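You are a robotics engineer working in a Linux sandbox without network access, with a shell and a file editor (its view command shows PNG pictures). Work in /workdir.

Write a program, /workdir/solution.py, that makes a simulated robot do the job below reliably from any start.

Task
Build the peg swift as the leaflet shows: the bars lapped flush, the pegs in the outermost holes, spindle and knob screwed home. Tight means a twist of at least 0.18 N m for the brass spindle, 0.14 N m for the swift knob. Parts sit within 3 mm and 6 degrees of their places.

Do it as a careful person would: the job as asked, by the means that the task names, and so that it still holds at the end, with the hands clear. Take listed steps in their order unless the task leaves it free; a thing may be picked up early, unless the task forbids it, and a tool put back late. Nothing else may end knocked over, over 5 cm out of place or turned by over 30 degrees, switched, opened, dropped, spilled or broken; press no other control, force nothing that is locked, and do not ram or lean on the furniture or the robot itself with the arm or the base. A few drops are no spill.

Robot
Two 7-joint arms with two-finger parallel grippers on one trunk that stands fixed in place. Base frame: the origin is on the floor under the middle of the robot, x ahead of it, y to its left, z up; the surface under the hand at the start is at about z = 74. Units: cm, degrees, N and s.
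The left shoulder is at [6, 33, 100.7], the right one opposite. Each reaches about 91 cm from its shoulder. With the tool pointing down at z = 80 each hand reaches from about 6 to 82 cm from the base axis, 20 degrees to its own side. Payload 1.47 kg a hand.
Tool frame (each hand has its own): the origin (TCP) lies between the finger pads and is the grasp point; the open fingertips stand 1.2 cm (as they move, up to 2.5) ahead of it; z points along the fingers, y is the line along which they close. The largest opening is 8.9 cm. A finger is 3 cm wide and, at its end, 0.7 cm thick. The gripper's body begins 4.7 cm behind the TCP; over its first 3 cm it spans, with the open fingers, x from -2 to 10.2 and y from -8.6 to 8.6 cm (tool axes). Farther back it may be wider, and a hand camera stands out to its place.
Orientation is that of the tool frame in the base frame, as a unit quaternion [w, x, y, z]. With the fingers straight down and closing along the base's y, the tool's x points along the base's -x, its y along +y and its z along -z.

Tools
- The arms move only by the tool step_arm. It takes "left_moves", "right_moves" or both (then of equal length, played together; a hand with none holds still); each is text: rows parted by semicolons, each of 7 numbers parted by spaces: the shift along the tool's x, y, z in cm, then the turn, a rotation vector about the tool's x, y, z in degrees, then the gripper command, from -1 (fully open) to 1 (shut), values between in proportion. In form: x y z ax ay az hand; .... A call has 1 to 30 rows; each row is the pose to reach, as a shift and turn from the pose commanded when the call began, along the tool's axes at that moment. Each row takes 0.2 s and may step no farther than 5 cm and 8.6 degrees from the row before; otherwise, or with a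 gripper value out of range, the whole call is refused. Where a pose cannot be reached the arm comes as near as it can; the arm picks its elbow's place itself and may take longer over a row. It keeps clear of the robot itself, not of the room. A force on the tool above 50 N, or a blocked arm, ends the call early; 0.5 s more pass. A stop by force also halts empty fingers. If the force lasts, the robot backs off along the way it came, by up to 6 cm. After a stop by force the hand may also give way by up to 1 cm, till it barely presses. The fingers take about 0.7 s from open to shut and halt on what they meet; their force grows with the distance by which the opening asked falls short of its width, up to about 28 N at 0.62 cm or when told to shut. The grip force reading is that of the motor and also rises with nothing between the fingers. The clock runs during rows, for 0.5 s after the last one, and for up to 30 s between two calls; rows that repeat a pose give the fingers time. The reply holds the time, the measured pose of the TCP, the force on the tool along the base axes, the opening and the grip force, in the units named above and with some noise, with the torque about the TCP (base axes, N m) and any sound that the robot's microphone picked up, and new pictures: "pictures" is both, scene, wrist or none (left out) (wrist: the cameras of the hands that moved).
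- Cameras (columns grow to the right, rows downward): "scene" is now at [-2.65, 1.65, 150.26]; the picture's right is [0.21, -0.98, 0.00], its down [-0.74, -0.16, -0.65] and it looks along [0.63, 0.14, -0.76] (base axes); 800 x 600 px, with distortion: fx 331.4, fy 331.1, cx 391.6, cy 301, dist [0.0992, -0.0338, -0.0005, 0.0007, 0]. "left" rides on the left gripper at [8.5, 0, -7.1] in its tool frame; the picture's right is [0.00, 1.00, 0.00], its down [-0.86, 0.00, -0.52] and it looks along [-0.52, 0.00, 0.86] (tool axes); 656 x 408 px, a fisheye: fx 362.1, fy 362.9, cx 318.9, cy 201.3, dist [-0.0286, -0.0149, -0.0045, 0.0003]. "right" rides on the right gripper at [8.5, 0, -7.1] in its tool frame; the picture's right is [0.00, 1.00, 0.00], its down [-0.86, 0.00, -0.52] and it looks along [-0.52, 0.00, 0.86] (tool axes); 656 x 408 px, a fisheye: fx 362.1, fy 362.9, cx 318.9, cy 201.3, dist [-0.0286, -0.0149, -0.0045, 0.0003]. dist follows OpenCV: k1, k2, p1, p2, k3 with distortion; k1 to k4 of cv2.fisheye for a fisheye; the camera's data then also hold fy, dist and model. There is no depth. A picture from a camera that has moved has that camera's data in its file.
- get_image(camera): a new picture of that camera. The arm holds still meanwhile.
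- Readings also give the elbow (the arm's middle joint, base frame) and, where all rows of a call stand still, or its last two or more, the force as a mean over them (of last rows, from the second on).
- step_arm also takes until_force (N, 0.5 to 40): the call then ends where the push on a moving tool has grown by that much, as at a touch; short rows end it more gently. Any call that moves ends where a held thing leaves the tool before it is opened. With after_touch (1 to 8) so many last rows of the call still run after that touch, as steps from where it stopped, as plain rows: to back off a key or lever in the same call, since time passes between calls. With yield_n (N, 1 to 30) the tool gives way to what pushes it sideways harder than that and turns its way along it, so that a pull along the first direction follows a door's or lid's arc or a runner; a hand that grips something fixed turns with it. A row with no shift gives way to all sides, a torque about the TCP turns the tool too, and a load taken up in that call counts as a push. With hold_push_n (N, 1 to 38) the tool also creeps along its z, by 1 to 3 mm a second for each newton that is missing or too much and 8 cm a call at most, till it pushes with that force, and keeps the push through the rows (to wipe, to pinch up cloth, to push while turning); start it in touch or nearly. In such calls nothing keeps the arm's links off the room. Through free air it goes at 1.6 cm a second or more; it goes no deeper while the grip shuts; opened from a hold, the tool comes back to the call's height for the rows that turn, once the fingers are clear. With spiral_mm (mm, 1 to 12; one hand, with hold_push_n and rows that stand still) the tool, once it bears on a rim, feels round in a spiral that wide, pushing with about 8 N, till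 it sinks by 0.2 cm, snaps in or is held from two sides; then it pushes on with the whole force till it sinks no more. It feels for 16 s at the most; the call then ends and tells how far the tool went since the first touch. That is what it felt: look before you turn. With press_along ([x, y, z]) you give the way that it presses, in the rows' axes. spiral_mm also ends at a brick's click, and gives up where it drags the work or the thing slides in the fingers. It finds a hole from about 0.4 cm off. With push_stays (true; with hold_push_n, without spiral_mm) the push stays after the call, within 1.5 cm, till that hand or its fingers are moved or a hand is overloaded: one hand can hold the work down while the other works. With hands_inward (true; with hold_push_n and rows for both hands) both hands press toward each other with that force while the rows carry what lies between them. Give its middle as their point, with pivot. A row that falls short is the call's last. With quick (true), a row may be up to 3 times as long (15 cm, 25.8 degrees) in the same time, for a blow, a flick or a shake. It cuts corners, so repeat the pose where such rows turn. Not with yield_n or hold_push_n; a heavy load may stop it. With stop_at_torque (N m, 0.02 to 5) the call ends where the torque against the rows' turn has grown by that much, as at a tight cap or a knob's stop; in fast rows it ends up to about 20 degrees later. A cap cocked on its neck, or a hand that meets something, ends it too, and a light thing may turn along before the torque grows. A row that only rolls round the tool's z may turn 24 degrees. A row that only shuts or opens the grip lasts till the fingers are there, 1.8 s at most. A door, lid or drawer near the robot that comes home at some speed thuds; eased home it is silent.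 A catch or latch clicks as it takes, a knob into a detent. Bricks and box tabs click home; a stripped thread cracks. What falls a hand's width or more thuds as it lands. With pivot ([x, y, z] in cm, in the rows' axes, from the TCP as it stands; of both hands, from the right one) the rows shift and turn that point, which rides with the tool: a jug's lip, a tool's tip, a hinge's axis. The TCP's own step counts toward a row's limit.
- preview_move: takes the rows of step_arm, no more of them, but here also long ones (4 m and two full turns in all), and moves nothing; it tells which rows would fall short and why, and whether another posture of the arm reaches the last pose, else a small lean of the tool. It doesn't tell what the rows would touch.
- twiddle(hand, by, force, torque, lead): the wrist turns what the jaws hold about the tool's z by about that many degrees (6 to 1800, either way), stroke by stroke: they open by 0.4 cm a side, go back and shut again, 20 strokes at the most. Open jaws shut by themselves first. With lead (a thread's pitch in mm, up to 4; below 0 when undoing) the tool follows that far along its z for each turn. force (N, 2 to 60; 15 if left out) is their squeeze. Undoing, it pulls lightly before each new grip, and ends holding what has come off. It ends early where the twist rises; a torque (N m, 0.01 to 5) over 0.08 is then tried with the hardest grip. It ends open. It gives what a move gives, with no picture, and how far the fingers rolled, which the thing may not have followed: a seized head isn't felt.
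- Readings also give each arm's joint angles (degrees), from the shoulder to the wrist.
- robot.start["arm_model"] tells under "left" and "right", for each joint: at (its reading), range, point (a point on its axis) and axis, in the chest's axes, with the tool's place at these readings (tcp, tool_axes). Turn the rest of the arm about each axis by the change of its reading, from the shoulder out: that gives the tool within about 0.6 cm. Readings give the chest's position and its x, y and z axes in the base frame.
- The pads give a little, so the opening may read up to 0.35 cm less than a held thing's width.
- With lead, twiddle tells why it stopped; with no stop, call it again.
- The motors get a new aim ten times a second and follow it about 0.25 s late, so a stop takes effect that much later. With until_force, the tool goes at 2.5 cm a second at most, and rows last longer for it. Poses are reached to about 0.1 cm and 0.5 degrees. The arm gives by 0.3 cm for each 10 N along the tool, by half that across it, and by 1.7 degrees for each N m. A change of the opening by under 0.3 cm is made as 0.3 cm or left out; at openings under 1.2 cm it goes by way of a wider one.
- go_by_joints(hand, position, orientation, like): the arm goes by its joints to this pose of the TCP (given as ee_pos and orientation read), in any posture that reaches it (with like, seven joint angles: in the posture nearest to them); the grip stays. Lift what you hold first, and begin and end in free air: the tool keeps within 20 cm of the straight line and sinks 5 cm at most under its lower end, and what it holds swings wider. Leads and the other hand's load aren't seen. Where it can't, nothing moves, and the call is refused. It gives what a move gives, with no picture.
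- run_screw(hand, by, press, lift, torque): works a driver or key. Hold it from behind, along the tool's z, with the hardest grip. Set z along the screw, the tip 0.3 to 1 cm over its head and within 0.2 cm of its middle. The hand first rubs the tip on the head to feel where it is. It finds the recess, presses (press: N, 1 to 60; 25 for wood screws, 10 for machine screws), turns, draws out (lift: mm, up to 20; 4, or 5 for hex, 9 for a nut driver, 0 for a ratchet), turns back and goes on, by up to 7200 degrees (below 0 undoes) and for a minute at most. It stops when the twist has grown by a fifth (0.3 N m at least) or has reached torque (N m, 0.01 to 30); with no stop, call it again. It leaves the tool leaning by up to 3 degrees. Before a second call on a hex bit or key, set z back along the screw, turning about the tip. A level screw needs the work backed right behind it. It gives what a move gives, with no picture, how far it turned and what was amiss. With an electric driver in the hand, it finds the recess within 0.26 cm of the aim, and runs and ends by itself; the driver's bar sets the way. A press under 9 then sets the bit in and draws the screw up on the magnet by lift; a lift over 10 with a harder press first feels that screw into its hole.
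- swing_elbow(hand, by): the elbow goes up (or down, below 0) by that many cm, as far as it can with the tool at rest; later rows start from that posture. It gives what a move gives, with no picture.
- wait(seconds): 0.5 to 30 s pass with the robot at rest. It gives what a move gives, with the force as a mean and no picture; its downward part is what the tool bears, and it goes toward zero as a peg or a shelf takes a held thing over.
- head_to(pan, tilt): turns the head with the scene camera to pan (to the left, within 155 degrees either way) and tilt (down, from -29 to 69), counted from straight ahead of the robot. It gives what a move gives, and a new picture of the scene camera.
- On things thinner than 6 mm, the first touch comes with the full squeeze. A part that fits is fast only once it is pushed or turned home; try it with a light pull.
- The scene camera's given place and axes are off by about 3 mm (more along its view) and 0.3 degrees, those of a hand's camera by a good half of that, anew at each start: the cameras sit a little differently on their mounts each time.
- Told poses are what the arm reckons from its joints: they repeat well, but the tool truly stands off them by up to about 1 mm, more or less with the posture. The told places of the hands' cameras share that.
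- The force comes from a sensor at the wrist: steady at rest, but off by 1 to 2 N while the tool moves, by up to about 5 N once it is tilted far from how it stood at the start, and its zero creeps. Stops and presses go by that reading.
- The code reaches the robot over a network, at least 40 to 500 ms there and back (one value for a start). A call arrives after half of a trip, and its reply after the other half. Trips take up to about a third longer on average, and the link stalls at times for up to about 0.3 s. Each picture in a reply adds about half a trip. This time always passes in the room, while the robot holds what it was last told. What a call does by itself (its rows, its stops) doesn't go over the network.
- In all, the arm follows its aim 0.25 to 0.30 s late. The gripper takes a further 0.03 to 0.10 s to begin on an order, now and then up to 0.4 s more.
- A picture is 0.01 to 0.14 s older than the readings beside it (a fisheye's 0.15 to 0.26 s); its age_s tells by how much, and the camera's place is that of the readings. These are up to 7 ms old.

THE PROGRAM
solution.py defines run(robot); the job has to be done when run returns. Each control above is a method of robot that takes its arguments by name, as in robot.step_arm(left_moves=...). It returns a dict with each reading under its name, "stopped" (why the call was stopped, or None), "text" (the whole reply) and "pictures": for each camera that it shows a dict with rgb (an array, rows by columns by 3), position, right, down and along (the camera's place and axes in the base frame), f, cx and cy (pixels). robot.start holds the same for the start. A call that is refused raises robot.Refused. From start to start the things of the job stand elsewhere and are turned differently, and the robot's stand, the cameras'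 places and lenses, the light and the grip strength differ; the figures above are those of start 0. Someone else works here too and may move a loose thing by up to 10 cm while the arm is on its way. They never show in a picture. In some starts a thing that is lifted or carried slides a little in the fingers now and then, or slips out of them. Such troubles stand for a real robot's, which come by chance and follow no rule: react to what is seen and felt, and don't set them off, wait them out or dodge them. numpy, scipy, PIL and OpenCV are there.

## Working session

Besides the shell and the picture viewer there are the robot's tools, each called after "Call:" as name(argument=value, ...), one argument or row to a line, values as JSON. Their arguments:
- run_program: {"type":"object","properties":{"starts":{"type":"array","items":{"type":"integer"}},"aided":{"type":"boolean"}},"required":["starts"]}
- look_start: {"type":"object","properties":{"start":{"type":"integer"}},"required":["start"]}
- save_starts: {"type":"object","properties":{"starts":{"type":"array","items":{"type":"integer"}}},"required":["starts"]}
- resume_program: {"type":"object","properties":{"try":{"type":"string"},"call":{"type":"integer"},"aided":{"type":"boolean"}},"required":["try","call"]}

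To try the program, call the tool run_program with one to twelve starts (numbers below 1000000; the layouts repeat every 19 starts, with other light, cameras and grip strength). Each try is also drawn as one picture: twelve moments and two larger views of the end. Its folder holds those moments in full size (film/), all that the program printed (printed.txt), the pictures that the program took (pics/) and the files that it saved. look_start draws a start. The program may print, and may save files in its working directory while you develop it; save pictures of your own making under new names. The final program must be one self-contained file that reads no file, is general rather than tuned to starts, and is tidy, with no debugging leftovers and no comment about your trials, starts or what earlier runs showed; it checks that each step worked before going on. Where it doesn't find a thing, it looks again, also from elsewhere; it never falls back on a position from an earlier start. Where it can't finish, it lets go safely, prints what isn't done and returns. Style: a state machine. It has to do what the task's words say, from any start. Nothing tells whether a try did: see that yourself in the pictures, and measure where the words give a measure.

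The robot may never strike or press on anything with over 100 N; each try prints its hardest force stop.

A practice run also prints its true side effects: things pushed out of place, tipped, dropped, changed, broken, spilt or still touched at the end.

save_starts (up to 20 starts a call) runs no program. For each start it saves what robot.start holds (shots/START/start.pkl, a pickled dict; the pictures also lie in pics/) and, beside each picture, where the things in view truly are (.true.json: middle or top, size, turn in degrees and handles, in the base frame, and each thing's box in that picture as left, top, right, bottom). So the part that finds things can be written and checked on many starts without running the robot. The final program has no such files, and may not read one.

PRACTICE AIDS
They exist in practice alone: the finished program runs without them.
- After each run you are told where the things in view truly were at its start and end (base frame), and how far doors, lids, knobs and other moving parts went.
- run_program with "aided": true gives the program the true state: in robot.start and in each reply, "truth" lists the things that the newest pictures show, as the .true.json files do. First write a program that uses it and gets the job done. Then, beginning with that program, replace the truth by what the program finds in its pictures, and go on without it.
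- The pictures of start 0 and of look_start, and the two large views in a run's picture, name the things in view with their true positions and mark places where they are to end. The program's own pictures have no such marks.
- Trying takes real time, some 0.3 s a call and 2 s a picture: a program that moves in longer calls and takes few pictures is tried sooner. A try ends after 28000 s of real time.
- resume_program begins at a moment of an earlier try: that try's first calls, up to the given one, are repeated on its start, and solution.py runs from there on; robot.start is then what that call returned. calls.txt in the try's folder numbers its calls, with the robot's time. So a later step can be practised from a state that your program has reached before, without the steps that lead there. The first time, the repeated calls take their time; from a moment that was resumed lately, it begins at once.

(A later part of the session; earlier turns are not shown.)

```bash
cd /workdir && cat dev/src/60_skills.py
```

```text
# ---------------------------------------------------------------- seeing

def level_fit(pictures, outline, pose, spread=(1.0, 1.0, 0.01, 3.0), reaches=(8, 4, 2, 2)):
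    """Fits a shift and a turn about the vertical. Returns the pose and the share of the outline that shows."""
    def posed(values):
        return pose.shifted(values[:3]).turned(values[3])

    values, share = fit(pictures, outline, posed, spread, reaches)
    return posed(values), share


def find_near(picture, outline, pose, turns, distance=2.1):
    """Like level_fit, for a pose that is known only to within a distance and some turns."""
    steps = spaced(-distance, distance, 0.3)
    return level_fit([picture], outline, search(picture, outline, map(pose.turned, turns), lattice(steps, steps, (0,)), 0.25))


def lapped(bars):
    """The outline of one bar, or of two lapped ones, in the frame of the lower."""
    def outline(eye):
        return np.concatenate([placed(bar.shape.outline if bar is bars[-1] else bar.shape.sides,
                                      bars[0].pose.inverse() @ bar.pose, eye) for bar in bars])
    return outline


class Sight:
    """Keeps the bench up to date from the cameras' pictures."""

    LEAST_SHARE = 0.35

    def __init__(self, rig, bench, hands):
        self.rig, self.bench, self.hands = rig, bench, hands
        self.scene_offset = np.zeros(3)

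    def scene(self, pan, tilt):
        picture = Picture(self.rig.call("head_to", pan=pan, tilt=tilt)["pictures"]["scene"])
        picture.camera = picture.told.shifted(self.scene_offset)
        return picture.without([hand.pose.to_parent(corners(box + [[-1.5], [1.5]]))
                                for hand in self.hands for box in (*BODY_BOXES, *finger_boxes(hand.opening))])

    def mount(self, pictures, bar):
        """How a hand camera truly sits, from pictures of a bar with the hand turned all round."""
        pose, _ = find_near(pictures[0], bar.shape.outline, bar.pose, bar.shape.turns)

        def posed(values):
            for picture in pictures:
                picture.remount(values[3:])
            return pose.shifted(values[0] * AHEAD + values[1] * LEFT).turned(values[2])

        values, share = fit(pictures, bar.shape.outline, posed, (1, 1, 3) + (0.2,) * 6, (16, 8, 4, 2, 2))
        if share < 0.6:
            raise Setback("the pictures of a hand camera do not agree")
        found = posed(values)
        self.scene_offset += found.at - bar.pose.at
        self.bench.shift_all(found.at - bar.pose.at)
        return values[3:]

    def uncovered(self, picture, things, level):
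        """The picture without the other parts, as far as they stand above a level."""
        others = [part.points for part in self.bench.known(*things, self.bench.rack, self.bench.leaflet)]
        return picture.without([points[points[:, 2] > level] for points in others])

    def locate(self, picture, thing):
        """Finds a loose thing near the place where it was last seen."""
        pose, share = find_near(picture, thing.shape.outline, thing.pose, thing.shape.turns)
        if share < self.LEAST_SHARE:
            raise Setback(f"the {thing.name} is not where it was")
        thing.pose = pose

    def locate_bars(self, picture, bars, turns):
        """Where the lower of some lapped bars of the swift now is."""
        old, outline = bars[0].pose, lapped(bars)
        picture = self.uncovered(picture, bars, old.at[2] + bars[0].shape.top + 0.3)
        pose, share = max(level_fit([picture], outline, old), find_near(picture, outline, old, turns, 1.2),
                          key=lambda found: found[1])
        if share < self.LEAST_SHARE:
            raise Setback("the swift is not where it was")
        return pose

    def locate_feet(self, picture):
        feet = [foot for foot in self.bench.feet if foot.built]
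        self.bench.move_swift(self.locate_bars(picture, feet, (-4, -2, 0, 2, 4)) @ self.bench.site.inverse())

    def locate_swift(self, picture):
        """Finds the swift by its topmost bars."""
        arms = [arm for arm in self.bench.arms if arm.built]
        if arms:
            pose = self.locate_bars(picture, arms, range(-44, 45, 2))
            self.bench.move_swift(Pose(at_height(pose.at - arms[0].pose.at, 0)))
            self.bench.turn_rotor(wrap(pose.yaw - arms[0].pose.yaw))
        elif self.bench.lower_foot.built:
            self.locate_feet(picture)

    def rise_of(self, picture, thing):
        """How far a part of the swift stands above the height at which it is thought to be."""
        picture = self.uncovered(picture, [thing], thing.points[:, 2].max() + 0.3)
        start = search(picture, thing.shape.outline, [thing.pose], lattice((0,), (0,), spaced(-0.4, 2.4, 0.1)), 0.15)
        pose, share = level_fit([picture], thing.shape.outline, start, (0.02, 0.02, 0.5, 1.0), (4, 2, 2))
        if share < self.LEAST_SHARE:
            raise Setback(f"the {thing.name} does not show on the swift")
        return pose.at[2] - thing.pose.at[2]

    @staticmethod
    def in_hand(picture, tool, shape, held):
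        """A load's pose in the hand, allowing for a slide between the pads."""
        def posed(values):
            return held.rotated(from_rotvec(values[3:]), np.zeros(3)).shifted(values[:3])

        values, share = fit([picture], shape.outline, lambda values: tool @ posed(values), (0.15, 0.15, 0.06, 0.3, 0.7, 1.0))
        return posed(values) if share > Sight.LEAST_SHARE else held


# ---------------------------------------------------------------- handling the parts

@dataclasses.dataclass
class Load:
    """A thing in a hand, with its pose there and the way it came."""

    hand: Hand
    thing: Thing
    held: Pose
    route: list

    @property
    def pose(self):
        return self.hand.pose @ self.held


class Builder:
    """The skills that the steps are made of."""

    NUDGES = ((0, 0), (0, 0), (0.17, 0), (-0.17, 0), (0, 0.17), (0, -0.17), (0.2, 0.2), (-0.2, -0.2), (0.2, -0.2), (-0.2, 0.2))

    def __init__(self, robot):
        self.rig = Rig(robot)
        self.left, self.right = self.hands = [Hand(self.rig, name) for name in ("left", "right")]
        self.bench = Bench(table_z=74.0)
        self.sight = Sight(self.rig, self.bench, self.hands)
        self.planner = Planner(self.bench, self.hands)
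        self.load = None

    # -- moving the empty hands

    def park(self, *hands):
        for hand in hands:
            hand.rise(self.planner.free_air)
            hand.swing_to(hand.PARKED)

    def approach(self, hand, pose):
        """Brings an empty hand to a pose, by way of free air unless it is nearly there."""
        way = self.planner.way_down(hand, pose)
        if way is None:
            raise Setback(f"the {hand.name} hand can't reach {pose.at.round()}")
        joints, poses = way
        if np.linalg.norm(hand.pose.at - pose.at) < 4 and abs(hand.joints[6] - joints[6]) < 40:
            hand.move(pose)
        else:
            hand.rise(self.planner.free_air)
            hand.swing_to(joints)
            hand.follow(poses)

    def nearest_hand(self, place):
        return min(self.hands, key=lambda hand: flat_distance(hand.chain.shoulder, place))

    def upright(self, hand, place, height, turned=0.0):
        """The hand pointing down at a height over the table, its wrist turned so far from the middle of its range."""
        return Pose(at_height(place, self.bench.table_z + height), tool_axes(bearing(hand.chain.shoulder - place) + turned))

    # -- looking round

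    def survey(self):
        """Finds all things with the scene camera; the hand cameras look for what it misses."""
        bench = self.bench
        self.park(*self.hands)
        last_seen = {thing: thing.pose.at for thing in bench.known()}
        bench.survey(self.sight.scene(8, 48))
        hints = [last_seen[thing] for thing in bench.missing() if thing in last_seen]
        for place in [*hints, *lattice((52, 76), (-40, -12, 16, 44), (0,))]:
            if bench.missing():
                hand = self.nearest_hand(place)
                self.approach(hand, hand.chain.raised(self.upright(hand, place, 0), self.planner.free_air))
                bench.find_missing(TopView(hand.look(), bench.table_z + 1.0))
                self.park(hand)

    def touch_table(self):
        """Measures the table's height with a light touch on a bare spot."""
        bench = self.bench
        spots = lattice(np.arange(46, 66, 2.0), np.arange(-40, 41, 2.0), (0,))
        gaps = spatial.KDTree(bench.obstacles()[:, :2]).query(spots[:, :2])[0]
        spot = spots[np.argmax(np.minimum(gaps, 2 * bench.depth_on_table(spots)).clip(max=14) - np.abs(spots[:, 1]) / 20)]
        hand = self.nearest_hand(spot)
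        hand.open_to(3.0)
        self.approach(hand, self.upright(hand, spot, 6.0))
        if not hand.feel(-7 * UP, 0.2):
            raise Setback("the table is not where it should be")
        bench.table_z = hand.pose.at[2] - fingertip(3.0)

    def calibrate_camera(self, hand):
        ends = [(arm, arm.pose.to_parent(end * 14 * AHEAD)) for arm in self.bench.arms if arm.pose for end in (1, -1)]
        if not ends:
            raise Setback("the swift's arms are nowhere to be seen")
        arm, place = min(ends, key=lambda end: flat_distance(end[1], hand.chain.shoulder))
        views = [hand.chain.raised(self.upright(hand, place, 14.0, turned), 0) for turned in (-135, -45, 45, 135)]
        hand.open_to(hand.WIDEST)
        self.approach(hand, views[0])
        pictures = []
        for view in views:
            hand.move(view)
            pictures.append(hand.look())
        hand.mount = self.sight.mount(pictures, arm)
        self.park(hand)

    # -- taking, carrying and setting down

    def take(self, thing, plan):
        """Takes a thing as plan() says, planning anew after a close look. Returns the transfer."""
        hand = None
        for close_look in (True, False):
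            transfer = plan()
            if transfer is None:
                raise Setback(f"there is no way to take the {thing.name}")
            if hand not in (None, transfer.hand):
                self.park(hand)
            hand, tool = transfer.hand, thing.pose @ transfer.grasp.tool
            hand.open_to(transfer.opening)
            self.approach(hand, self.planner.hover(hand, tool))
            if close_look:
                self.sight.locate(hand.look(), thing)
        hand.servo(tool.shifted(2.5 * UP))
        if hand.feel(-2.5 * UP, 0.4, force=8.0):
            raise Setback(f"the fingers met something at the {thing.name}")
        hand.servo(tool, tolerance=0.08)
        hand.open_to(0)
        if not hand.holds(thing.shape.width):
            raise Setback(f"the fingers missed the {thing.name}")
        held = transfer.grasp.held.shifted(hand.pose.to_local(tool.at) * (1, 0, 1))
        self.load = Load(hand, thing, held, [hand.pose] + transfer.route)
        hand.look()
        return transfer

    def carry(self):
        hand, route = self.load.hand, self.load.route
        hand.move(hand.pose.shifted(2.5 * UP), step=0.6)
        hand.follow(route[2:])

    def check_load(self):
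        """Takes a picture and finds the load in it. Returns the picture."""
        load = self.load
        if not load.hand.holds(load.thing.shape.width):
            raise Setback(f"the {load.thing.name} has slipped out")
        picture = load.hand.look()
        load.held = self.sight.in_hand(picture, load.hand.pose, load.thing.shape, load.held)
        load.thing.pose = load.pose
        return picture

    def let_go(self):
        load, self.load = self.load, None
        load.thing.pose = load.pose
        load.hand.open_to(load.thing.shape.width + 2 * FINGER_GAPS[1])
        load.hand.move(load.hand.pose @ Pose(-4 * UP), step=1.0)

    def set_down(self, pose):
        """Lowers the load to a resting pose on the table and lets go."""
        load = self.load
        load.hand.servo((pose @ load.held.inverse()).shifted(3 * UP))
        load.hand.feel(-4 * UP, 0.15)
        if load.pose.at[2] > pose.at[2] + 0.4:
            raise Setback(f"something lies under the {load.thing.name}")
        self.let_go()
        load.thing.pose = pose

    def put_aside(self, thing):
        """Moves a loose thing to a free place from which it can be built in. Returns whether there is one."""
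        if self.planner.aside(thing) is None:
            return False
        transfer = self.take(thing, lambda: self.planner.aside(thing))
        self.carry()
        self.check_load()
        self.set_down(transfer.goal)
        return True

    def put_back(self):
        """Takes the load back the way it came."""
        load = self.load
        hand = load.hand
        nearest = np.argmin([np.linalg.norm(pose.at - hand.pose.at) for pose in load.route[1:]]) + 1
        hand.play(between(hand.pose, hand.pose.shifted(max(load.route[nearest].at[2] - hand.pose.at[2], 0) * UP), 1.0))
        hand.follow(load.route[nearest:0:-1])
        hand.servo(load.route[0].shifted(2 * UP))
        hand.feel(-2.5 * UP)
        self.let_go()

    def recover(self):
        """Leaves both hands empty, and clear of the things."""
        if self.load and self.load.hand.holds(self.load.thing.shape.width):
            try:
                self.put_back()
            except Setback:
                self.load.hand.feel(-20 * UP, 0.4)
        self.load = None
        for hand in self.hands:
            if hand.asked_opening == 0:
                hand.open_to(min(hand.opening + 1.2, hand.WIDEST))
        self.park(*self.hands)

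    # -- building

    def lower_in(self, planned):
        """Lowers the load into its place on the swift, till it rests there."""
        load, bench = self.load, self.bench
        hand, thing, view = load.hand, load.thing, load.hand.pose
        drop = thing.entry - thing.rest
        for nudge in self.NUDGES:
            self.sight.locate_swift(self.check_load())
            goal = min(self.planner.goals(thing), key=lambda goal: abs(wrap(goal.yaw - planned.yaw)))
            place = goal.shifted(drop * UP + bench.site.axes[:, :2] @ nudge) @ load.held.inverse()
            tip = load.held.to_parent(thing.shape.box[0, 2] * UP)
            hand.move(place.shifted(UP))
            hand.servo(place, tip)
            touched = hand.feel(-(drop + 0.6) * UP)
            if touched and abs(load.pose.at[2] - goal.at[2]) < 0.3:
                return
            hand.move(place.shifted(UP), step=0.5)
            hand.move(view)
        raise Setback(f"the {thing.name} does not go into its place")

    def built_in(self, thing, height):
        """Notes a thing as part of the swift once a picture shows it at its height."""
        hand = self.load.hand
        self.let_go()
        goal = min(self.planner.goals(thing), key=lambda goal: abs(wrap(goal.yaw - thing.pose.yaw)))
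        thing.pose = goal.shifted((height - thing.rest) * UP)
        rise = self.sight.rise_of(hand.look(), thing)
        if abs(rise) > 0.35:
            raise Setback(f"the {thing.name} stands {rise:.1f} cm off its height")
        thing.built = True

    def start_thread(self):
        """Screws the load on for most of a turn and tries it with a light pull."""
        hand = self.load.hand
        hand.roll(min(hand.room_to_roll(1), 270), 4, hold_push_n=6)
        hand.play([hand.pose.shifted(0.15 * UP)] * 2)
        if not hand.feel(0.6 * UP, 0.05, force=2.0):
            raise Setback(f"the {self.load.thing.name} has not caught its thread")

    @staticmethod
    def nip_up(hand, zero, needed):
        """Turns on in small steps, pressing the swift to the table. Returns whether the twist has safely passed a value."""
        twists = []
        while len(twists) < 16 and hand.room_to_roll(1) > -10 and (len(twists) < 6 or max(twists) > 0.08):
            hand.roll(2.5, 2.5, still=3, hold_push_n=11)
            twists.append(hand.steady("moment") - zero)
            if twists[-1] > needed + 0.09 or sum(twist > needed + 0.04 for twist in twists) > 4:
                return True
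        return False

    def stroke(self, hand, zero, needed):
        """Turns what the hand grips as far as the wrist allows. Returns whether it has become tight."""
        for _ in range(3):
            if hand.room_to_roll(1) > 20:
                stopped = hand.roll(min(hand.room_to_roll(1), 135), 4.5, hold_push_n=6, stop_at_torque=0.1)
                if (stopped or hand.reading("moment")[2] - zero > 0.12) and self.nip_up(hand, zero, needed):
                    return True
        return False

    def screw_home(self, thing, grip_height, needed):
        """Screws a part down, stroke by stroke, till it takes more than the needed twist."""
        bench = self.bench
        hand, opening = self.nearest_hand(bench.site.at), thing.shape.width + 1.6
        hand.open_to(opening)
        self.approach(hand, self.upright(hand, bench.site.at, grip_height + 4, 145))
        zero, tight = hand.steady("moment"), False
        for _ in range(10):
            picture = hand.look()
            self.sight.locate_swift(picture)
            if tight:
                break
            hand.servo(Pose(at_height(bench.site.at, bench.table_z + grip_height), tool_axes(hand.pose.yaw)))
            hand.open_to(0)
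            if not hand.holds(thing.shape.width):
                raise Setback(f"the fingers missed the {thing.name}")
            tight = self.stroke(hand, zero, needed)
            hand.open_to(opening)
            hand.move(hand.pose.shifted(4 * UP), step=2.0)
            hand.roll(-hand.room_to_roll(-1), 20)
        else:
            raise Setback(f"the {thing.name} does not get tight")
        thing.pose = Pose(at_height(thing.pose.at, bench.table_z + thing.seat), thing.pose.axes)
        if self.sight.rise_of(picture, thing) > 0.25:
            raise Setback(f"the {thing.name} is tight but not home")

    def astride(self, end, height):
        """The left hand's pose over the arm that points to a bearing."""
        return Pose(at_height(self.bench.site.at + 11.0 * heading(end), self.bench.table_z + height), tool_axes(end))

    def look_at_rotor(self):
        self.approach(self.left, self.astride(PEGGING_BEARING + 180, 20.0))
        picture = self.left.look()
        self.sight.locate_swift(picture)
        return picture

    def spin(self, degrees, near):
        """Turns the arms clockwise; the left hand ends holding the one that then points near a bearing."""
        hand = self.left
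        end = near + degrees + wrap(self.bench.lower_arm.pose.yaw - near - degrees, 90)
        hand.open_to(LOWER_ARM.width + 1.4)
        self.approach(hand, self.astride(end, 14.0))
        self.sight.locate_swift(hand.look())
        start = end + wrap(self.bench.lower_arm.pose.yaw - end, 90)
        hand.servo(self.astride(start, 12.0))
        if hand.feel(-3.0 * UP, 0.4, force=5.0):
            raise Setback("the fingers met the swift's arm")
        hand.follow([self.astride(start + share * (end - degrees - start), 9.0)
                     for share in np.linspace(0, 1, 2 + int(abs(degrees) / 3))])
        hand.servo(self.astride(end - degrees, 9.0))
        hand.open_to(0)
        self.bench.turn_rotor(end - degrees - start)
        if not hand.holds(LOWER_ARM.width):
            raise Setback("the fingers missed the swift's arm")

    def release_rotor(self):
        self.left.open_to(LOWER_ARM.width + 1.4)
        self.left.move(self.left.pose.shifted(4 * UP), step=1.0)

    def push_peg_home(self):
        """Pushes the peg in while the left hand keeps the arm's other end at its height."""
        left, right, peg = self.left, self.right, self.load.thing
        level, zero = left.pose.at[2], right.steady("contact_force") - 3.0
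        for _ in range(25):
            steps = ((left, (level - left.pose.at[2]) * UP), (right, -0.15 * UP))
            self.rig.call("step_arm", **{name: rows for hand, step in steps
                                         for name, rows in hand.rows([hand.pose.shifted(step)] * 4, hand.pose).items()})
            force, rise = right.reading("mean force")[2] - zero, self.load.pose.at[2] - self.bench.table_z - peg.seat
            if force > 17 or rise < -0.5 or (force > 10 and rise < 0.15):
                break
```

```bash
cd /workdir && cat dev/src/70_machine.py dev/tail.py dev/build.py
```

```text
# ---------------------------------------------------------------- the state machine

class State(enum.Enum):
    """The states in their order, each with what it gets done."""

    CALIBRATE = "finding the table and setting up the cameras"
    LOWER_FOOT = "laying down the lower foot"
    UPPER_FOOT = "lapping the upper foot over it"
    SPINDLE = "standing the spindle in the feet"
    TIGHTEN_SPINDLE = "screwing the spindle home"
    WASHER = "putting on the washer"
    LOWER_ARM = "putting on the lower arm"
    UPPER_ARM = "lapping the upper arm over it"
    KNOB = "starting the knob on its thread"
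    TIGHTEN_KNOB = "screwing the knob home"
    PEGS = "setting the pegs in the outermost holes"
    ALIGN = "turning the arms as the leaflet shows them"
    DONE = "done"
    GIVE_UP = "giving up"


class Machine:
    """Each state has an action, which returns True once the state's work is done and checked."""

    MOST_SETBACKS = 6
    MOST_ROUNDS = 24

    def __init__(self, robot):
        self.builder = Builder(robot)
        self.bench, self.planner = bench, _ = self.builder.bench, self.builder.planner
        self.actions = {
            State.CALIBRATE: self.calibrate,
            State.LOWER_FOOT: lambda: self.build_in(bench.lower_foot),
            State.UPPER_FOOT: lambda: self.build_in(bench.upper_foot),
            State.SPINDLE: lambda: self.build_in(bench.spindle),
            State.TIGHTEN_SPINDLE: lambda: self.tighten(bench.spindle, 5.6, 0.18),
            State.WASHER: lambda: self.build_in(bench.washer),
            State.LOWER_ARM: lambda: self.build_in(bench.lower_arm),
            State.UPPER_ARM: lambda: self.build_in(bench.upper_arm),
            State.KNOB: lambda: self.build_in(bench.knob),
            State.TIGHTEN_KNOB: lambda: self.tighten(bench.knob, 11.3, 0.14),
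            State.PEGS: self.set_peg,
            State.ALIGN: self.align,
        }

    def run(self, state=State.CALIBRATE):
        while state not in (State.DONE, State.GIVE_UP):
            state = self.work_through(state)
        self.clear_hands()

    def work_through(self, state):
        """Repeats a state's action, each time after a new survey, and returns the state that follows."""
        order, setbacks = list(self.actions) + [State.DONE], 0
        for _ in range(self.MOST_ROUNDS):
            try:
                self.builder.survey()
                if self.actions[state]():
                    print(f"Done: {state.value}.")
                    return order[order.index(state) + 1]
            except Setback as setback:
                print(f"While {state.value}: {setback}.")
                self.clear_hands()
                setbacks += 1
                if setbacks == self.MOST_SETBACKS:
                    break
        print("Not done: " + "; ".join(step.value for step in order[order.index(state):-1]) + ".")
        return State.GIVE_UP

    def clear_hands(self):
        try:
            self.builder.recover()
        except Setback as setback:
            print(f"While clearing the hands: {setback}.")

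    def calibrate(self):
        self.builder.touch_table()
        self.builder.survey()
        for hand in self.builder.hands:
            self.builder.calibrate_camera(hand)
        return True

    def made_way(self):
        """Puts aside one part that lies in the swift's way or out of easy reach. Returns whether there was one."""
        begun = self.bench.lower_foot.built
        if not begun:
            self.bench.planned_site = self.planner.choose_site()
        intruders = self.planner.in_the_way(self.bench.site, 0.0 if begun else 1.0)
        if any(map(self.builder.put_aside, intruders + self.planner.out_of_reach())):
            return True
        if intruders:
            raise Setback(f"the {intruders[0].name} is in the way")
        return False

    def build_in(self, thing):
        builder = self.builder
        if thing.pose is None:
            raise Setback(f"the {thing.name} is nowhere to be seen")
        if self.made_way() or (self.planner.to_swift(thing) is None and builder.put_aside(thing)):
            return False
        transfer = builder.take(thing, lambda: self.planner.to_swift(thing))
        builder.carry()
        builder.lower_in(transfer.goal)
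        if thing is self.bench.knob:
            builder.start_thread()
        builder.built_in(thing, thing.rest)
        return True

    def tighten(self, thing, grip_height, needed):
        self.builder.screw_home(thing, grip_height, needed)
        return True

    def set_peg(self):
        """The left hand turns a free hole to the right hand and holds the arm against its push."""
        builder, bench = self.builder, self.bench
        builder.look_at_rotor()
        degrees = min((hole - PEGGING_BEARING + 30) % 360 - 30 for hole in bench.free_holes())
        if degrees > 110:
            builder.spin(90, PEGGING_BEARING + 180)
            builder.release_rotor()
            return False
        builder.spin(degrees, PEGGING_BEARING + 180)
        pegs = sorted((peg for peg in bench.known() if peg in bench.pegs and not peg.built),
                      key=lambda peg: flat_distance(peg.pose.at, bench.site.at))
        peg = next((peg for peg in pegs if self.planner.to_swift(peg, [builder.right])), None)
        if peg is None:
            raise Setback("there is no peg to take")
        transfer = builder.take(peg, lambda: self.planner.to_swift(peg, [builder.right]))
        builder.carry()
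        builder.lower_in(transfer.goal)
        builder.push_peg_home()
        builder.built_in(peg, peg.seat)
        builder.release_rotor()
        return not bench.free_holes()

    def align(self):
        builder, bench = self.builder, self.bench
        builder.sight.locate_feet(builder.look_at_rotor())
        degrees = self.planner.left_to_turn(bench.lower_arm.pose.yaw)
        if degrees < 2.5:
            return True
        degrees = min(degrees, 90)
        builder.spin(degrees, PEGGING_BEARING + 225 - degrees / 2)
        builder.release_rotor()
        return False


def run(robot):
    Machine(robot).run()


# ---- development only
import pickle as _pk, base64 as _b64, zlib as _zl, traceback as _tb, time as _tm, sys as _sys
np.set_printoptions(precision=2, suppress=True, linewidth=170)
_D = dict(log=[], n=0, pics=[], tag='', builder=None, fits=[], states={})
_oc = Rig.call
def _call(self, control, **kw):
    try: o = _oc(self, control, **kw)
    except Setback as e:
        _D['log'].append((control, kw, {'refused': str(e)})); raise
    _D['n'] += 1
    _D['log'].append((control, kw, {k: v for k, v in o.items() if k != 'pictures'}))
    _D['last'] = o.get('pictures')
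    if o.get('clock', 0) > _LIMIT: raise KeyboardInterrupt
    if o.get('sound'): print('   [%d] SOUND' % _D['n'], o['sound'])
    if o.get('stopped') and 'changed by as much' not in o['stopped'] and 'torque grew' not in o['stopped']: print('   [%d] STOP' % _D['n'], o['stopped'][:150])
    return o
Rig.call = _call
def _state(b):
    return dict(table_z=b.bench.table_z, edges=b.bench.table_edges, site=b.bench.planned_site and tuple(b.bench.planned_site),
                things=[(t.pose and tuple(t.pose), t.built) for t in b.bench.things], offset=b.sight.scene_offset.copy(),
                mounts=[h.mount for h in b.hands], asked=[h.asked_opening for h in b.hands],
                load=b.load and (b.bench.things.index(b.load.thing), tuple(b.load.held)))
def _keep(name, pic, hand=None):
    P = dict(_D['last'][name]); P['rgb'] = cv2.imencode('.png', np.asarray(P['rgb'])[..., ::-1], [cv2.IMWRITE_PNG_COMPRESSION, 1])[1].tobytes()
    pic.number = _D['n']
    _D['pics'].append(dict(n=_D['n'], name=name, data=P, who=_sys._getframe(2).f_code.co_name, tag=_D['tag'], state=_state(_D['builder']),
                           tool=hand and tuple(hand.pose), opening=hand and hand.opening, mount=hand and hand.mount))
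_ol = Hand.look
def _look(self):
    p = _ol(self); _keep(self.name, p, self); return p
Hand.look = _look
_os = Sight.scene
def _scene(self, *a):
    p = _os(self, *a); _keep('scene', p); return p
Sight.scene = _scene
_of = fit
def fit(pictures, outline, posed, spread, reaches=(8, 4, 2, 2)):
    v, sh = _of(pictures, outline, posed, spread, reaches)
    f = _sys._getframe(1); names = []
    while f.f_code.co_name in ('level_fit', 'find_near'): names.append(f.f_code.co_name); f = f.f_back
    pose = posed(v); pic = pictures[-1]
    uv = pic.project(placed(outline, pose, pic.camera.at)[:, 0])
    who = f.f_code.co_name + '/' + f.f_back.f_code.co_name
    _D['fits'].append(dict(n=pic.number, who=who, uv=uv.astype(np.float32), ok=pic.shows(uv), share=sh, v=v, pose=tuple(pose)))
    print('   [%d] fit %s share %.2f' % (pic.number, who, sh), v, '->', pose.at, '%.1f' % pose.yaw)
    return v, sh
def _wrap(cls, name, show):
    o = getattr(cls, name)
    def f(self, *a, **k):
        r = o(self, *a, **k); t = show(self, r, *a)
        if t: print('   [%d] %s %s' % (_D['n'], name, t))
        return r
    setattr(cls, name, f)
_wrap(Hand, 'feel', lambda s, r, *a: '%s %s tcp %s' % (s.name, r, s.pose.at) + (' load z %.2f' % (_D['builder'].load.pose.at[2] - _D['builder'].bench.table_z) if _D['builder'].load else ''))
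_wrap(Hand, 'steady', lambda s, r, *a: '%s %.3f j7 %.0f z %.2f' % (a[0], r, s.joints[6], s.pose.at[2] - _D['builder'].bench.table_z))
_wrap(Builder, 'take', lambda s, r, *a: '%s %s at %s yaw %.0f open %.2f held %s goal %s' % (a[0].name, r.hand.name, a[0].pose.at, r.hand.pose.yaw, r.hand.opening, s.load.held.at, r.goal.at))
_wrap(Builder, 'touch_table', lambda s, r: '%.2f' % s.bench.table_z)
_wrap(Builder, 'push_peg_home', lambda s, r: 'L %s %s R %s rise %.2f' % (s.left.pose.at, s.left.reading('mean force'), s.right.reading('mean force'), s.load.pose.at[2] - s.bench.table_z - 7.98))
_wrap(Sight, 'rise_of', lambda s, r, *a: '%s %.2f' % (a[1].name, r))
_wrap(Builder, 'survey', lambda s, r: 't %.0f cpu %.0f missing %s' % (s.rig.readings['clock'], _tm.process_time(), [t.name for t in s.bench.missing()]))
_osv = Builder.survey
def _survey(self):
    self.park(*self.hands)
    if _sys._getframe(1).f_code.co_name == 'work_through':
        st = _sys._getframe(1).f_locals['state']; _D['tag'] = st.name
        _D['states'][_D['n']] = (st.name, _state(self)); print('== %s at call %d' % (st.name, _D['n']))
        if st.name == _STOP: raise KeyboardInterrupt
    _osv(self)
Builder.survey = _survey
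def run(robot):
    m = Machine(robot); b = _D['builder'] = m.builder; first = State.CALIBRATE
    if _RESUME:
        _D['n'], name, s = _pk.loads(_zl.decompress(_b64.b64decode(_RESUME))); first = State[name]
        b.bench.table_z, b.bench.table_edges, b.sight.scene_offset = s['table_z'], s['edges'], s['offset']
        b.bench.planned_site = s['site'] and Pose(*s['site'])
        for t, (p, built) in zip(b.bench.things, s['things']): t.pose, t.built = p and Pose(*p), built
        for h, mo, a in zip(b.hands, s['mounts'], s['asked']): h.mount, h.asked_opening = mo, a
    n0 = _D['n']; Machine.MOST_SETBACKS = _SETBACKS
    try: m.run(first)
    except KeyboardInterrupt: print('stopped on purpose')
    except Exception: _tb.print_exc(file=_sys.stdout)
    finally:
        _pk.dump((n0, _D['log']), open('log.pkl', 'wb')); _pk.dump({k: _D[k] for k in ('pics', 'fits', 'states')}, open('dev.pkl', 'wb'))
    robot.head_to(pan=8, tilt=48)
"""build.py [final] | [stop=STATE] [resume=RUNDIR:CALL]"""
import glob,sys,pickle,base64,zlib
a=dict(x.split('=') if '=' in x else (x,1) for x in sys.argv[1:])
s=''.join(open(f).read() for f in sorted(glob.glob('/workdir/dev/src/*.py')))
if 'final' not in a:
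    r=None
    if 'resume' in a:
        d,n=a['resume'].split(':'); st=pickle.load(open('/workdir/runs/'+d+'/dev.pkl','rb'))['states'][int(n)]
        r=base64.b64encode(zlib.compress(pickle.dumps((int(n),*st)))).decode()
    s+=open('/workdir/dev/tail.py').read()+'_RESUME=%r\n_STOP=%r\n_LIMIT=%s\n_SETBACKS=%s\n'%(r,a.get('stop'),a.get('limit',2200),a.get('setbacks',3))
compile(s,'solution.py','exec'); open('/workdir/solution.py','w').write(s); print(len(s.splitlines()),'lines')
```

```bash
cd /workdir && cat dev/src/25_fit.py dev/src/30_parts.py
```

```text
# ---------------------------------------------------------------- fitting outlines to pictures
# An outline is an array of edge samples. Each has four rows: its point, the edge's direction, the direction
# out of the part, and the colour weights under which the part is brighter than what adjoins it.

WOODIER = (0.7, 0.0, -0.7)
BRIGHTER = (0.6, 0.4, 0.0)
WARMER = (0.9, 0.0, -0.4)
DARKER = (0.0, -0.4, -0.6)
YELLOWER = (0.2, 0.55, -0.85)
REDDER = (0.7, -0.6, -0.4)
ANY_CHANGE = (0.0, 0.0, 0.0)


def edge_samples(points, directions, outward, contrast):
    return np.stack(np.broadcast_arrays(points, directions, outward, contrast), 1).astype(float)


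def straight_edge(start, end, outward, contrast, spacing=0.3):
    start, end = np.array(start, float), np.array(end, float)
    count = max(2, round(np.linalg.norm(end - start) / spacing))
    points = start + (np.arange(count)[:, None] + 0.5) / count * (end - start)
    return edge_samples(points, unit(end - start), outward, contrast)


def round_edge(centre, radius, contrast, count, hole=False):
    angles = np.linspace(0, 2 * np.pi, count, endpoint=False)
    radial = np.stack([np.cos(angles), np.sin(angles), 0 * angles], 1)
    return edge_samples(centre + radius * radial, np.cross(UP, radial), -radial if hole else radial, contrast)


def arc_toward(eye, rim, low=-1.0, high=1.0):
    """The part of a rim round z where the cosine of the angle to the eye's bearing lies between low and high."""
    cosine = rim[:, 2] @ heading(bearing(eye))
    return rim[(cosine >= low) & (cosine <= high)]


def flanks(eye, lower, upper, contrast):
    """The two silhouette lines of a cone round z between two (radius, height) pairs."""
    (r0, z0), (r1, z1) = lower, upper
    cosine = (r0 + (r1 - r0) / (z1 - z0) * (eye[2] - z0)) / max(math.hypot(eye[0], eye[1]), 1e-6)
    if abs(cosine) >= 1:
        return np.zeros((0, 4, 3))
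    radials = [heading(bearing(eye) + side * math.degrees(math.acos(cosine))) for side in (1, -1)]
    return np.concatenate([straight_edge(r0 * r + z0 * UP, r1 * r + z1 * UP, r, contrast, 0.2) for r in radials])


def silhouette(eye, profile, contrast):
    """The outline of a convex solid turned round z from (radius, height) pairs."""
    pairs = list(itertools.pairwise(profile))
    parts = [flanks(eye, lower, upper, contrast) for lower, upper in pairs if upper[1] - lower[1] > 0.4]
    slopes = [None] + [(r1 - r0) / (z1 - z0) for (r0, z0), (r1, z1) in pairs] + [None]
    for (radius, z), below, above in zip(profile, slopes, slopes[1:]):
        rim = round_edge(z * UP, radius, contrast, max(16, round(30 * radius)))
        facing = [((eye - rim[:, 0]) * (cap * UP if slope is None else rim[:, 2] - slope * UP)).sum(1) > 0
                  for slope, cap in ((below, -1), (above, 1))]
        rim[:, 2] = unit(rim[:, 0] - (profile[0][1] + profile[-1][1]) / 2 * UP)
        parts.append(rim[facing[0] != facing[1]])
    return np.concatenate(parts)


def placed(outline, pose, eye):
    """The samples that outline(eye) gives for a part at the pose, in the pose's parent frame."""
    samples = outline(pose.to_local(eye))
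    samples[:, :3] = samples[:, :3] @ pose.axes.T
    samples[:, 0] += pose.at
    return samples


def edge_strength(change, contrast):
    return np.where(contrast.any(-1), (change * contrast).sum(-1), 0.5 * np.linalg.norm(change, axis=-1))


def search(picture, outline, poses, shifts, gap):
    """Of the poses, each under all shifts, the one whose outline shows best; it is probed gap cm to both sides."""
    best, found = -math.inf, None
    for pose in poses:
        samples = placed(outline, pose, picture.camera.at)
        samples = samples[::1 + len(samples) // 130]
        across = unit(np.cross(samples[:, 1], samples[:, 0] - picture.camera.at))
        across *= gap * np.sign((across * samples[:, 2]).sum(1, keepdims=True))
        inside, outside = (picture.project(samples[:, 0] + side * across + shifts[:, None]) for side in (-1, 1))
        strength = edge_strength(picture.sample(inside) - picture.sample(outside), samples[:, 3])
        scores = (np.tanh(strength / 25) * picture.shows((inside + outside) / 2)).sum(1) / len(samples)
        if scores.max() > best:
            best, found = scores.max(), pose.shifted(shifts[scores.argmax()])
    return found


def find_edges(picture, samples, reach):
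    """Looks up to reach pixels to both sides of each sample for its edge.

    Returns the number of samples in view and, for those with a plain edge, their points, the pixels found and
    the normals in the picture.
    """
    pixels = picture.project(samples[:, 0])
    along = unit(picture.project(samples[:, 0] + 0.01 * samples[:, 1]) - pixels + 1e-9)
    normal = along[:, ::-1] * (1, -1)
    outward = picture.project(samples[:, 0] + 0.01 * samples[:, 2]) - pixels
    normal *= np.where((normal * outward).sum(1) < 0, -1, 1)[:, None]
    seen = picture.shows(pixels + 2 * normal) & picture.shows(pixels - 2 * normal)
    samples, pixels, along, normal = samples[seen], pixels[seen], along[seen], normal[seen]
    if not len(samples):
        return 0, samples[:, 0], pixels, normal
    offsets = np.arange(-reach - 1.5, reach + 1.6, 0.5)
    comb = pixels[:, None] + offsets[:, None] * normal[:, None]
    colours = sum(picture.sample(comb + shift * along[:, None]) for shift in (-1, 0, 1)) / 3
    drop = edge_strength(colours[:, :-4] - colours[:, 4:], samples[:, None, 3]) * picture.shows(comb[:, 2:-2])
    offsets, rows = offsets[2:-2], np.arange(len(drop))
    best = 1 + np.argmax((drop * (1 - 0.3 * (offsets / reach) ** 2))[:, 1:-1], 1)
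    before, peak, after = drop[rows, best - 1], drop[rows, best], drop[rows, best + 1]
    offset = offsets[best] + np.clip(0.25 * (after - before) / np.maximum(2 * peak - before - after, 1e-6), -0.5, 0.5)
    plain = (peak > max(3.0, 0.25 * np.median(peak))) & (np.abs(offset) < reach + 0.4)
    return len(samples), samples[plain, 0], (pixels + offset[:, None] * normal)[plain], normal[plain]


def fit(pictures, outline, posed, spread, reaches=(8, 4, 2, 2)):
    """Adjusts parameters, from zero and by about their spread, till a part's outline lies on the pictures' edges.

    posed(parameters) gives the part's pose. Returns the parameters and the share of the samples in view that
    lie on an edge.
    """
    spread = np.array(spread, float)
    parameters, share = np.zeros(len(spread)), 0.0
    for reach in reaches:
        start = posed(parameters)
        edges = [find_edges(picture, placed(outline, start, picture.camera.at), reach) for picture in pictures]
        if sum(len(found[1]) for found in edges) < 10:
            return parameters, 0.0

        def misses(values):
            motion = posed(values) @ start.inverse()
            return np.concatenate([((picture.project(motion.to_parent(points)) - pixels) * normals).sum(1)
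                                   for picture, (_, points, pixels, normals) in zip(pictures, edges)])

        def costs(values):
            miss, scale = misses(values), 0.25 * reach
            return np.r_[np.sign(miss) * scale * np.sqrt(np.log1p((miss / scale) ** 2)), 0.5 * values / spread]

        parameters = optimize.least_squares(costs, parameters, x_scale=spread, max_nfev=15, ftol=1e-4).x
        share = (np.abs(misses(parameters)) < 1.0).sum() / sum(found[0] for found in edges)
    return parameters, share


# ---------------------------------------------------------------- the shapes of the things

def slab(low, high):
    return lattice(spaced(low[0], high[0], 0.9), spaced(low[1], high[1], 0.9), (low[2], high[2]))


def lathe(profile):
    rings = [(r0 + share * (r1 - r0), z0 + share * (z1 - z0)) for (r0, z0), (r1, z1) in itertools.pairwise(profile)
             for share in np.linspace(0, 1, 2 + int(z1 - z0))]
    return np.concatenate([round_edge(z * UP, radius, ANY_CHANGE, 10)[:, 0] for radius, z in rings])


def pinch(point, axes, width, floor):
    """The tool pose with these axes at which the pads meet a point while the fingertips just clear the floor."""
    pad = lattice(np.linspace(-1.5, 1.5, 7), (0,), fingertip(width) - np.linspace(0, 3, 13)) @ axes.T
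    z = floor + 0.3 - pad[:, 2].min() + abs(axes[2, 1]) * (width / 2 + 1.2)
    touching = np.exp(-((pad[:, 2] + z - point[2]) / 0.6) ** 2)
    return Pose(at_height(point - touching @ pad / touching.sum(), z), axes)


class Grasp(typing.NamedTuple):
    """The tool's pose in a thing's frame before the fingers shut, and the thing's in the tool's frame after."""

    tool: Pose
    held: Pose
    cost: float

    @classmethod
    def of(cls, pose, tool, cost, settled=None):
        return cls(pose.inverse() @ tool, tool.inverse() @ (settled or pose), cost)


def lengthwise_grasps(pose, width, floor, middle, offsets, tilts, rolls):
    """Grasps across a long thing; one taken with a roll turns about its length till it lies flat on the pads."""
    for flip, offset, tilt, roll in itertools.product((0, 180), offsets, tilts, rolls):
        along = heading(pose.yaw + flip)
        rolled = turn(along, roll)
        tool = pinch(middle + offset * along, rolled @ tool_axes(pose.yaw + flip, tilt), width, floor)
        yield Grasp.of(pose, tool, abs(tilt) / 15 + abs(roll) / 5 + abs(offset) / 8, pose.rotated(rolled, middle))


class Shape:
    """A shape's z axis points up as it stands in the finished swift.

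    skin is a cloud of points on its surface; tint its colour against the table top's (differences of logarithms:
    light, red - green, green - blue); width the opening at which it is held; resting its pose on the table;
    view where the hand holds it, from over its seat, to see both (ahead, aside, up). grasps() gives those that
    serve to build it in or, with any_way, all that serve to move it.
    """

    skin: np.ndarray
    tint: tuple
    width: float
    resting = Pose(np.zeros(3))
    view = (5.0, 0.0, 1.5)
    tilts = (0, -15, -30)
    turns = (0,)

    def box(self):
        return np.array([self.skin.min(0), self.skin.max(0)])

    def grasps(self, pose, floor, any_way):
        middle = pose.to_parent(self.box.mean(0))
        return [Grasp.of(pose, pinch(middle, tool_axes(yaw, tilt), self.width, floor), -tilt / 15)
                for yaw in range(0, 360, 20) for tilt in ((0, -15, -30, -45) if any_way else self.tilts)]


class Bar(Shape):
    view = (0.0, 5.0, 2.5)
    turns = (-3, -1.5, 0, 1.5, 3)

    def __init__(self, length, width, bottom, top, bore, peg_holes, tint, notch_up):
        self.length, self.width, self.bottom, self.top, self.bore = length, width, bottom, top, bore
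        self.peg_holes, self.tint, self.notch_up = peg_holes, tint, notch_up
        self.skin = slab((-length / 2, -width / 2, bottom), (length / 2, width / 2, top))

    def sides(self, eye):
        """The outline without the middle, where bars lap."""
        x, y, parts = self.length / 2, self.width / 2, []
        for side in (1, -1):
            z = self.bottom if side * eye[1] > y else self.top
            parts += [straight_edge((end * (y + 0.6), side * y, z), (end * (x - 0.3), side * y, z), side * LEFT, WOODIER)
                      for end in (1, -1)]
            z = self.bottom if side * eye[0] > x else self.top
            parts.append(straight_edge((side * x, 0.3 - y, z), (side * x, y - 0.3, z), side * AHEAD, WOODIER, 0.2))
            parts += [round_edge((side * hole, 0, self.top), 0.455, WARMER, 20, hole=True) for hole in self.peg_holes]
        return np.concatenate(parts)

    def outline(self, eye):
        y, z = self.width / 2, (self.bottom + self.top) / 2 if self.notch_up else self.top
        x = y - 0.6 if self.notch_up else y + 0.6
        middle = [straight_edge((-x, side * y, z), (x, side * y, z), side * LEFT, WOODIER) for side in (1, -1) if side * eye[1] < y]
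        return np.concatenate([self.sides(eye), *middle, round_edge(z * UP, self.bore, WARMER, 36, hole=True)])

    def grasps(self, pose, floor, any_way):
        offsets, rolls = ((0, 4.4, -4.4, 8), (0, 8, -8, 15, -15)) if any_way else ((4.4, 6.0), (0,))
        return list(lengthwise_grasps(pose, self.width, floor, pose.to_parent(self.box.mean(0)), offsets, self.tilts, rolls))


class Spindle(Shape):
    """Its origin is the middle of the brass barrel; the stud points down, the pin up."""

    skin = lathe([(0.4, -3.1), (0.4, -1.5), (1.5, -1.49), (1.5, 1.49), (0.46, 1.5), (0.46, 5.4)])
    tint, width = (-0.25, 0.29, 0.86), 3.0
    resting = Pose(1.48 * UP, turn(LEFT, 90))
    view = (3.0, 3.5, 2.5)
    turns = range(-180, 180, 6)

    def outline(self, eye):
        parts = [silhouette(eye, [(1.4, -1.5), (1.46, -1.4), (1.46, 1.4), (1.4, 1.5)], YELLOWER),
                 flanks(eye, (0.495, 2.6), (0.495, 4.4), ANY_CHANGE)]
        if eye[2] > 7:
            parts += [arc_toward(eye, round_edge(1.5 * UP, 1.4, ANY_CHANGE, 60), low=0.3),
                      arc_toward(eye, round_edge(5.3 * UP, 0.3, ANY_CHANGE, 24), low=0.3)]
        return np.concatenate(parts)

    def grasps(self, pose, floor, any_way):
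        """To be stood up it is taken with the fingers slanting toward the stud."""
        if any_way:
            return list(lengthwise_grasps(pose, self.width, floor, pose.at, (0,), (0, -15, -30, -45), (0, 15, -15, 25, -25)))
        point = pose.to_parent(0.4 * UP)
        return [Grasp.of(pose, pinch(point, tool_axes(pose.yaw + 180, tilt), self.width, floor - 0.1), abs(tilt - 26))
                for tilt in (26, 31)]


class Washer(Shape):
    skin = lathe([(1.85, 0.0), (1.85, 1.0)])
    tint, width = (0.7, 0.11, 0.12), 3.7
    tilts = (0, -15)

    def outline(self, _eye):
        return np.concatenate([round_edge(UP, 1.85, ANY_CHANGE, 60), round_edge(UP, 0.51, BRIGHTER, 24, hole=True)])


class Knob(Shape):
    profile = [(1.54, 0.0), (1.54, 1.35), (1.23, 1.8), (0.7, 1.95)]
    skin = lathe(profile)
    tint, width = (-0.9, 0.1, 0.07), 3.1
    tilts = (0,)

    def outline(self, eye):
        return silhouette(eye, self.profile, DARKER)


class Peg(Shape):
    """Its origin is the shoulder above the tenon."""

    head = 8.42
    skin = lathe([(0.4, -1.4), (0.4, -0.01), (0.78, 0.0), (0.66, 7.2), (1.03, head), (0.6, 8.92)])
    tint, width = (-0.35, 0.48, 0.28), 2.06
    view = (0.0, 4.0, 2.0)

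    def outline(self, eye):
        return np.concatenate([flanks(eye, (0.66, 1.6), (0.66, 6.0), REDDER),
                               arc_toward(eye, round_edge(0 * UP, 0.78, REDDER, 24), low=0.2),
                               arc_toward(eye, round_edge(self.head * UP, 1.03, REDDER, 40), high=-0.05),
                               arc_toward(eye, round_edge(8.92 * UP, 0.6, ANY_CHANGE, 24), low=-0.3)])

    def grasps(self, pose, floor, any_way):
        return [Grasp.of(pose, Pose(pose.to_parent(self.head * UP), tool_axes(yaw, tilt)), -tilt / 15)
                for yaw in range(0, 360, 20) for tilt in self.tilts]


class Rack(Shape):
    skin = slab((-8.5, -6.0, 0.0), (8.5, 6.0, 2.3))
    tint = (-0.65, 0.42, 0.36)
    seats = lattice((-0.5, 5.5), (-3.5, 3.5), (2.3,))


class Leaflet(Shape):
    """Its origin is the middle of the lower edge; it leans back along x."""

    skin = np.array([(0.6 * z, y, z) for z in spaced(0, 26.2, 1.5) for y in spaced(-21, 21, 1.5)])
    tint = (0.54, 0.13, 0.13)


FOOT_TINT, ARM_TINT = (-0.16, 0.40, 0.54), (0.32, 0.30, 0.50)
PEG_RADIUS, ROTOR_RADIUS = 19.0, 21.2
LOWER_FOOT = Bar(28.0, 4.0, 0.2, 2.15, 0.395, (), FOOT_TINT, notch_up=True)
UPPER_FOOT = Bar(28.0, 4.0, 0.2, 2.15, 0.43, (), FOOT_TINT, notch_up=False)
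LOWER_ARM = Bar(42.0, 3.6, 0.03, 1.78, 0.535, (11.0, 15.0, PEG_RADIUS), ARM_TINT, notch_up=True)
UPPER_ARM = Bar(42.0, 3.6, 0.03, 1.78, 0.535, (11.0, 15.0, PEG_RADIUS), ARM_TINT, notch_up=False)


@dataclasses.dataclass(eq=False)
class Thing:
    """A thing on the table.

    The heights are those of its origin over the table: entry where it is still clear of the swift, rest where it
    comes to a stop when lowered in, seat where it ends.
    """

    name: str
    shape: Shape
    entry: float = 0.0
    rest: float = 0.0
    seat: float = 0.0
    pose: Pose = None
    built: bool = False

    @property
    def points(self):
        return self.pose.to_parent(self.shape.skin)
```

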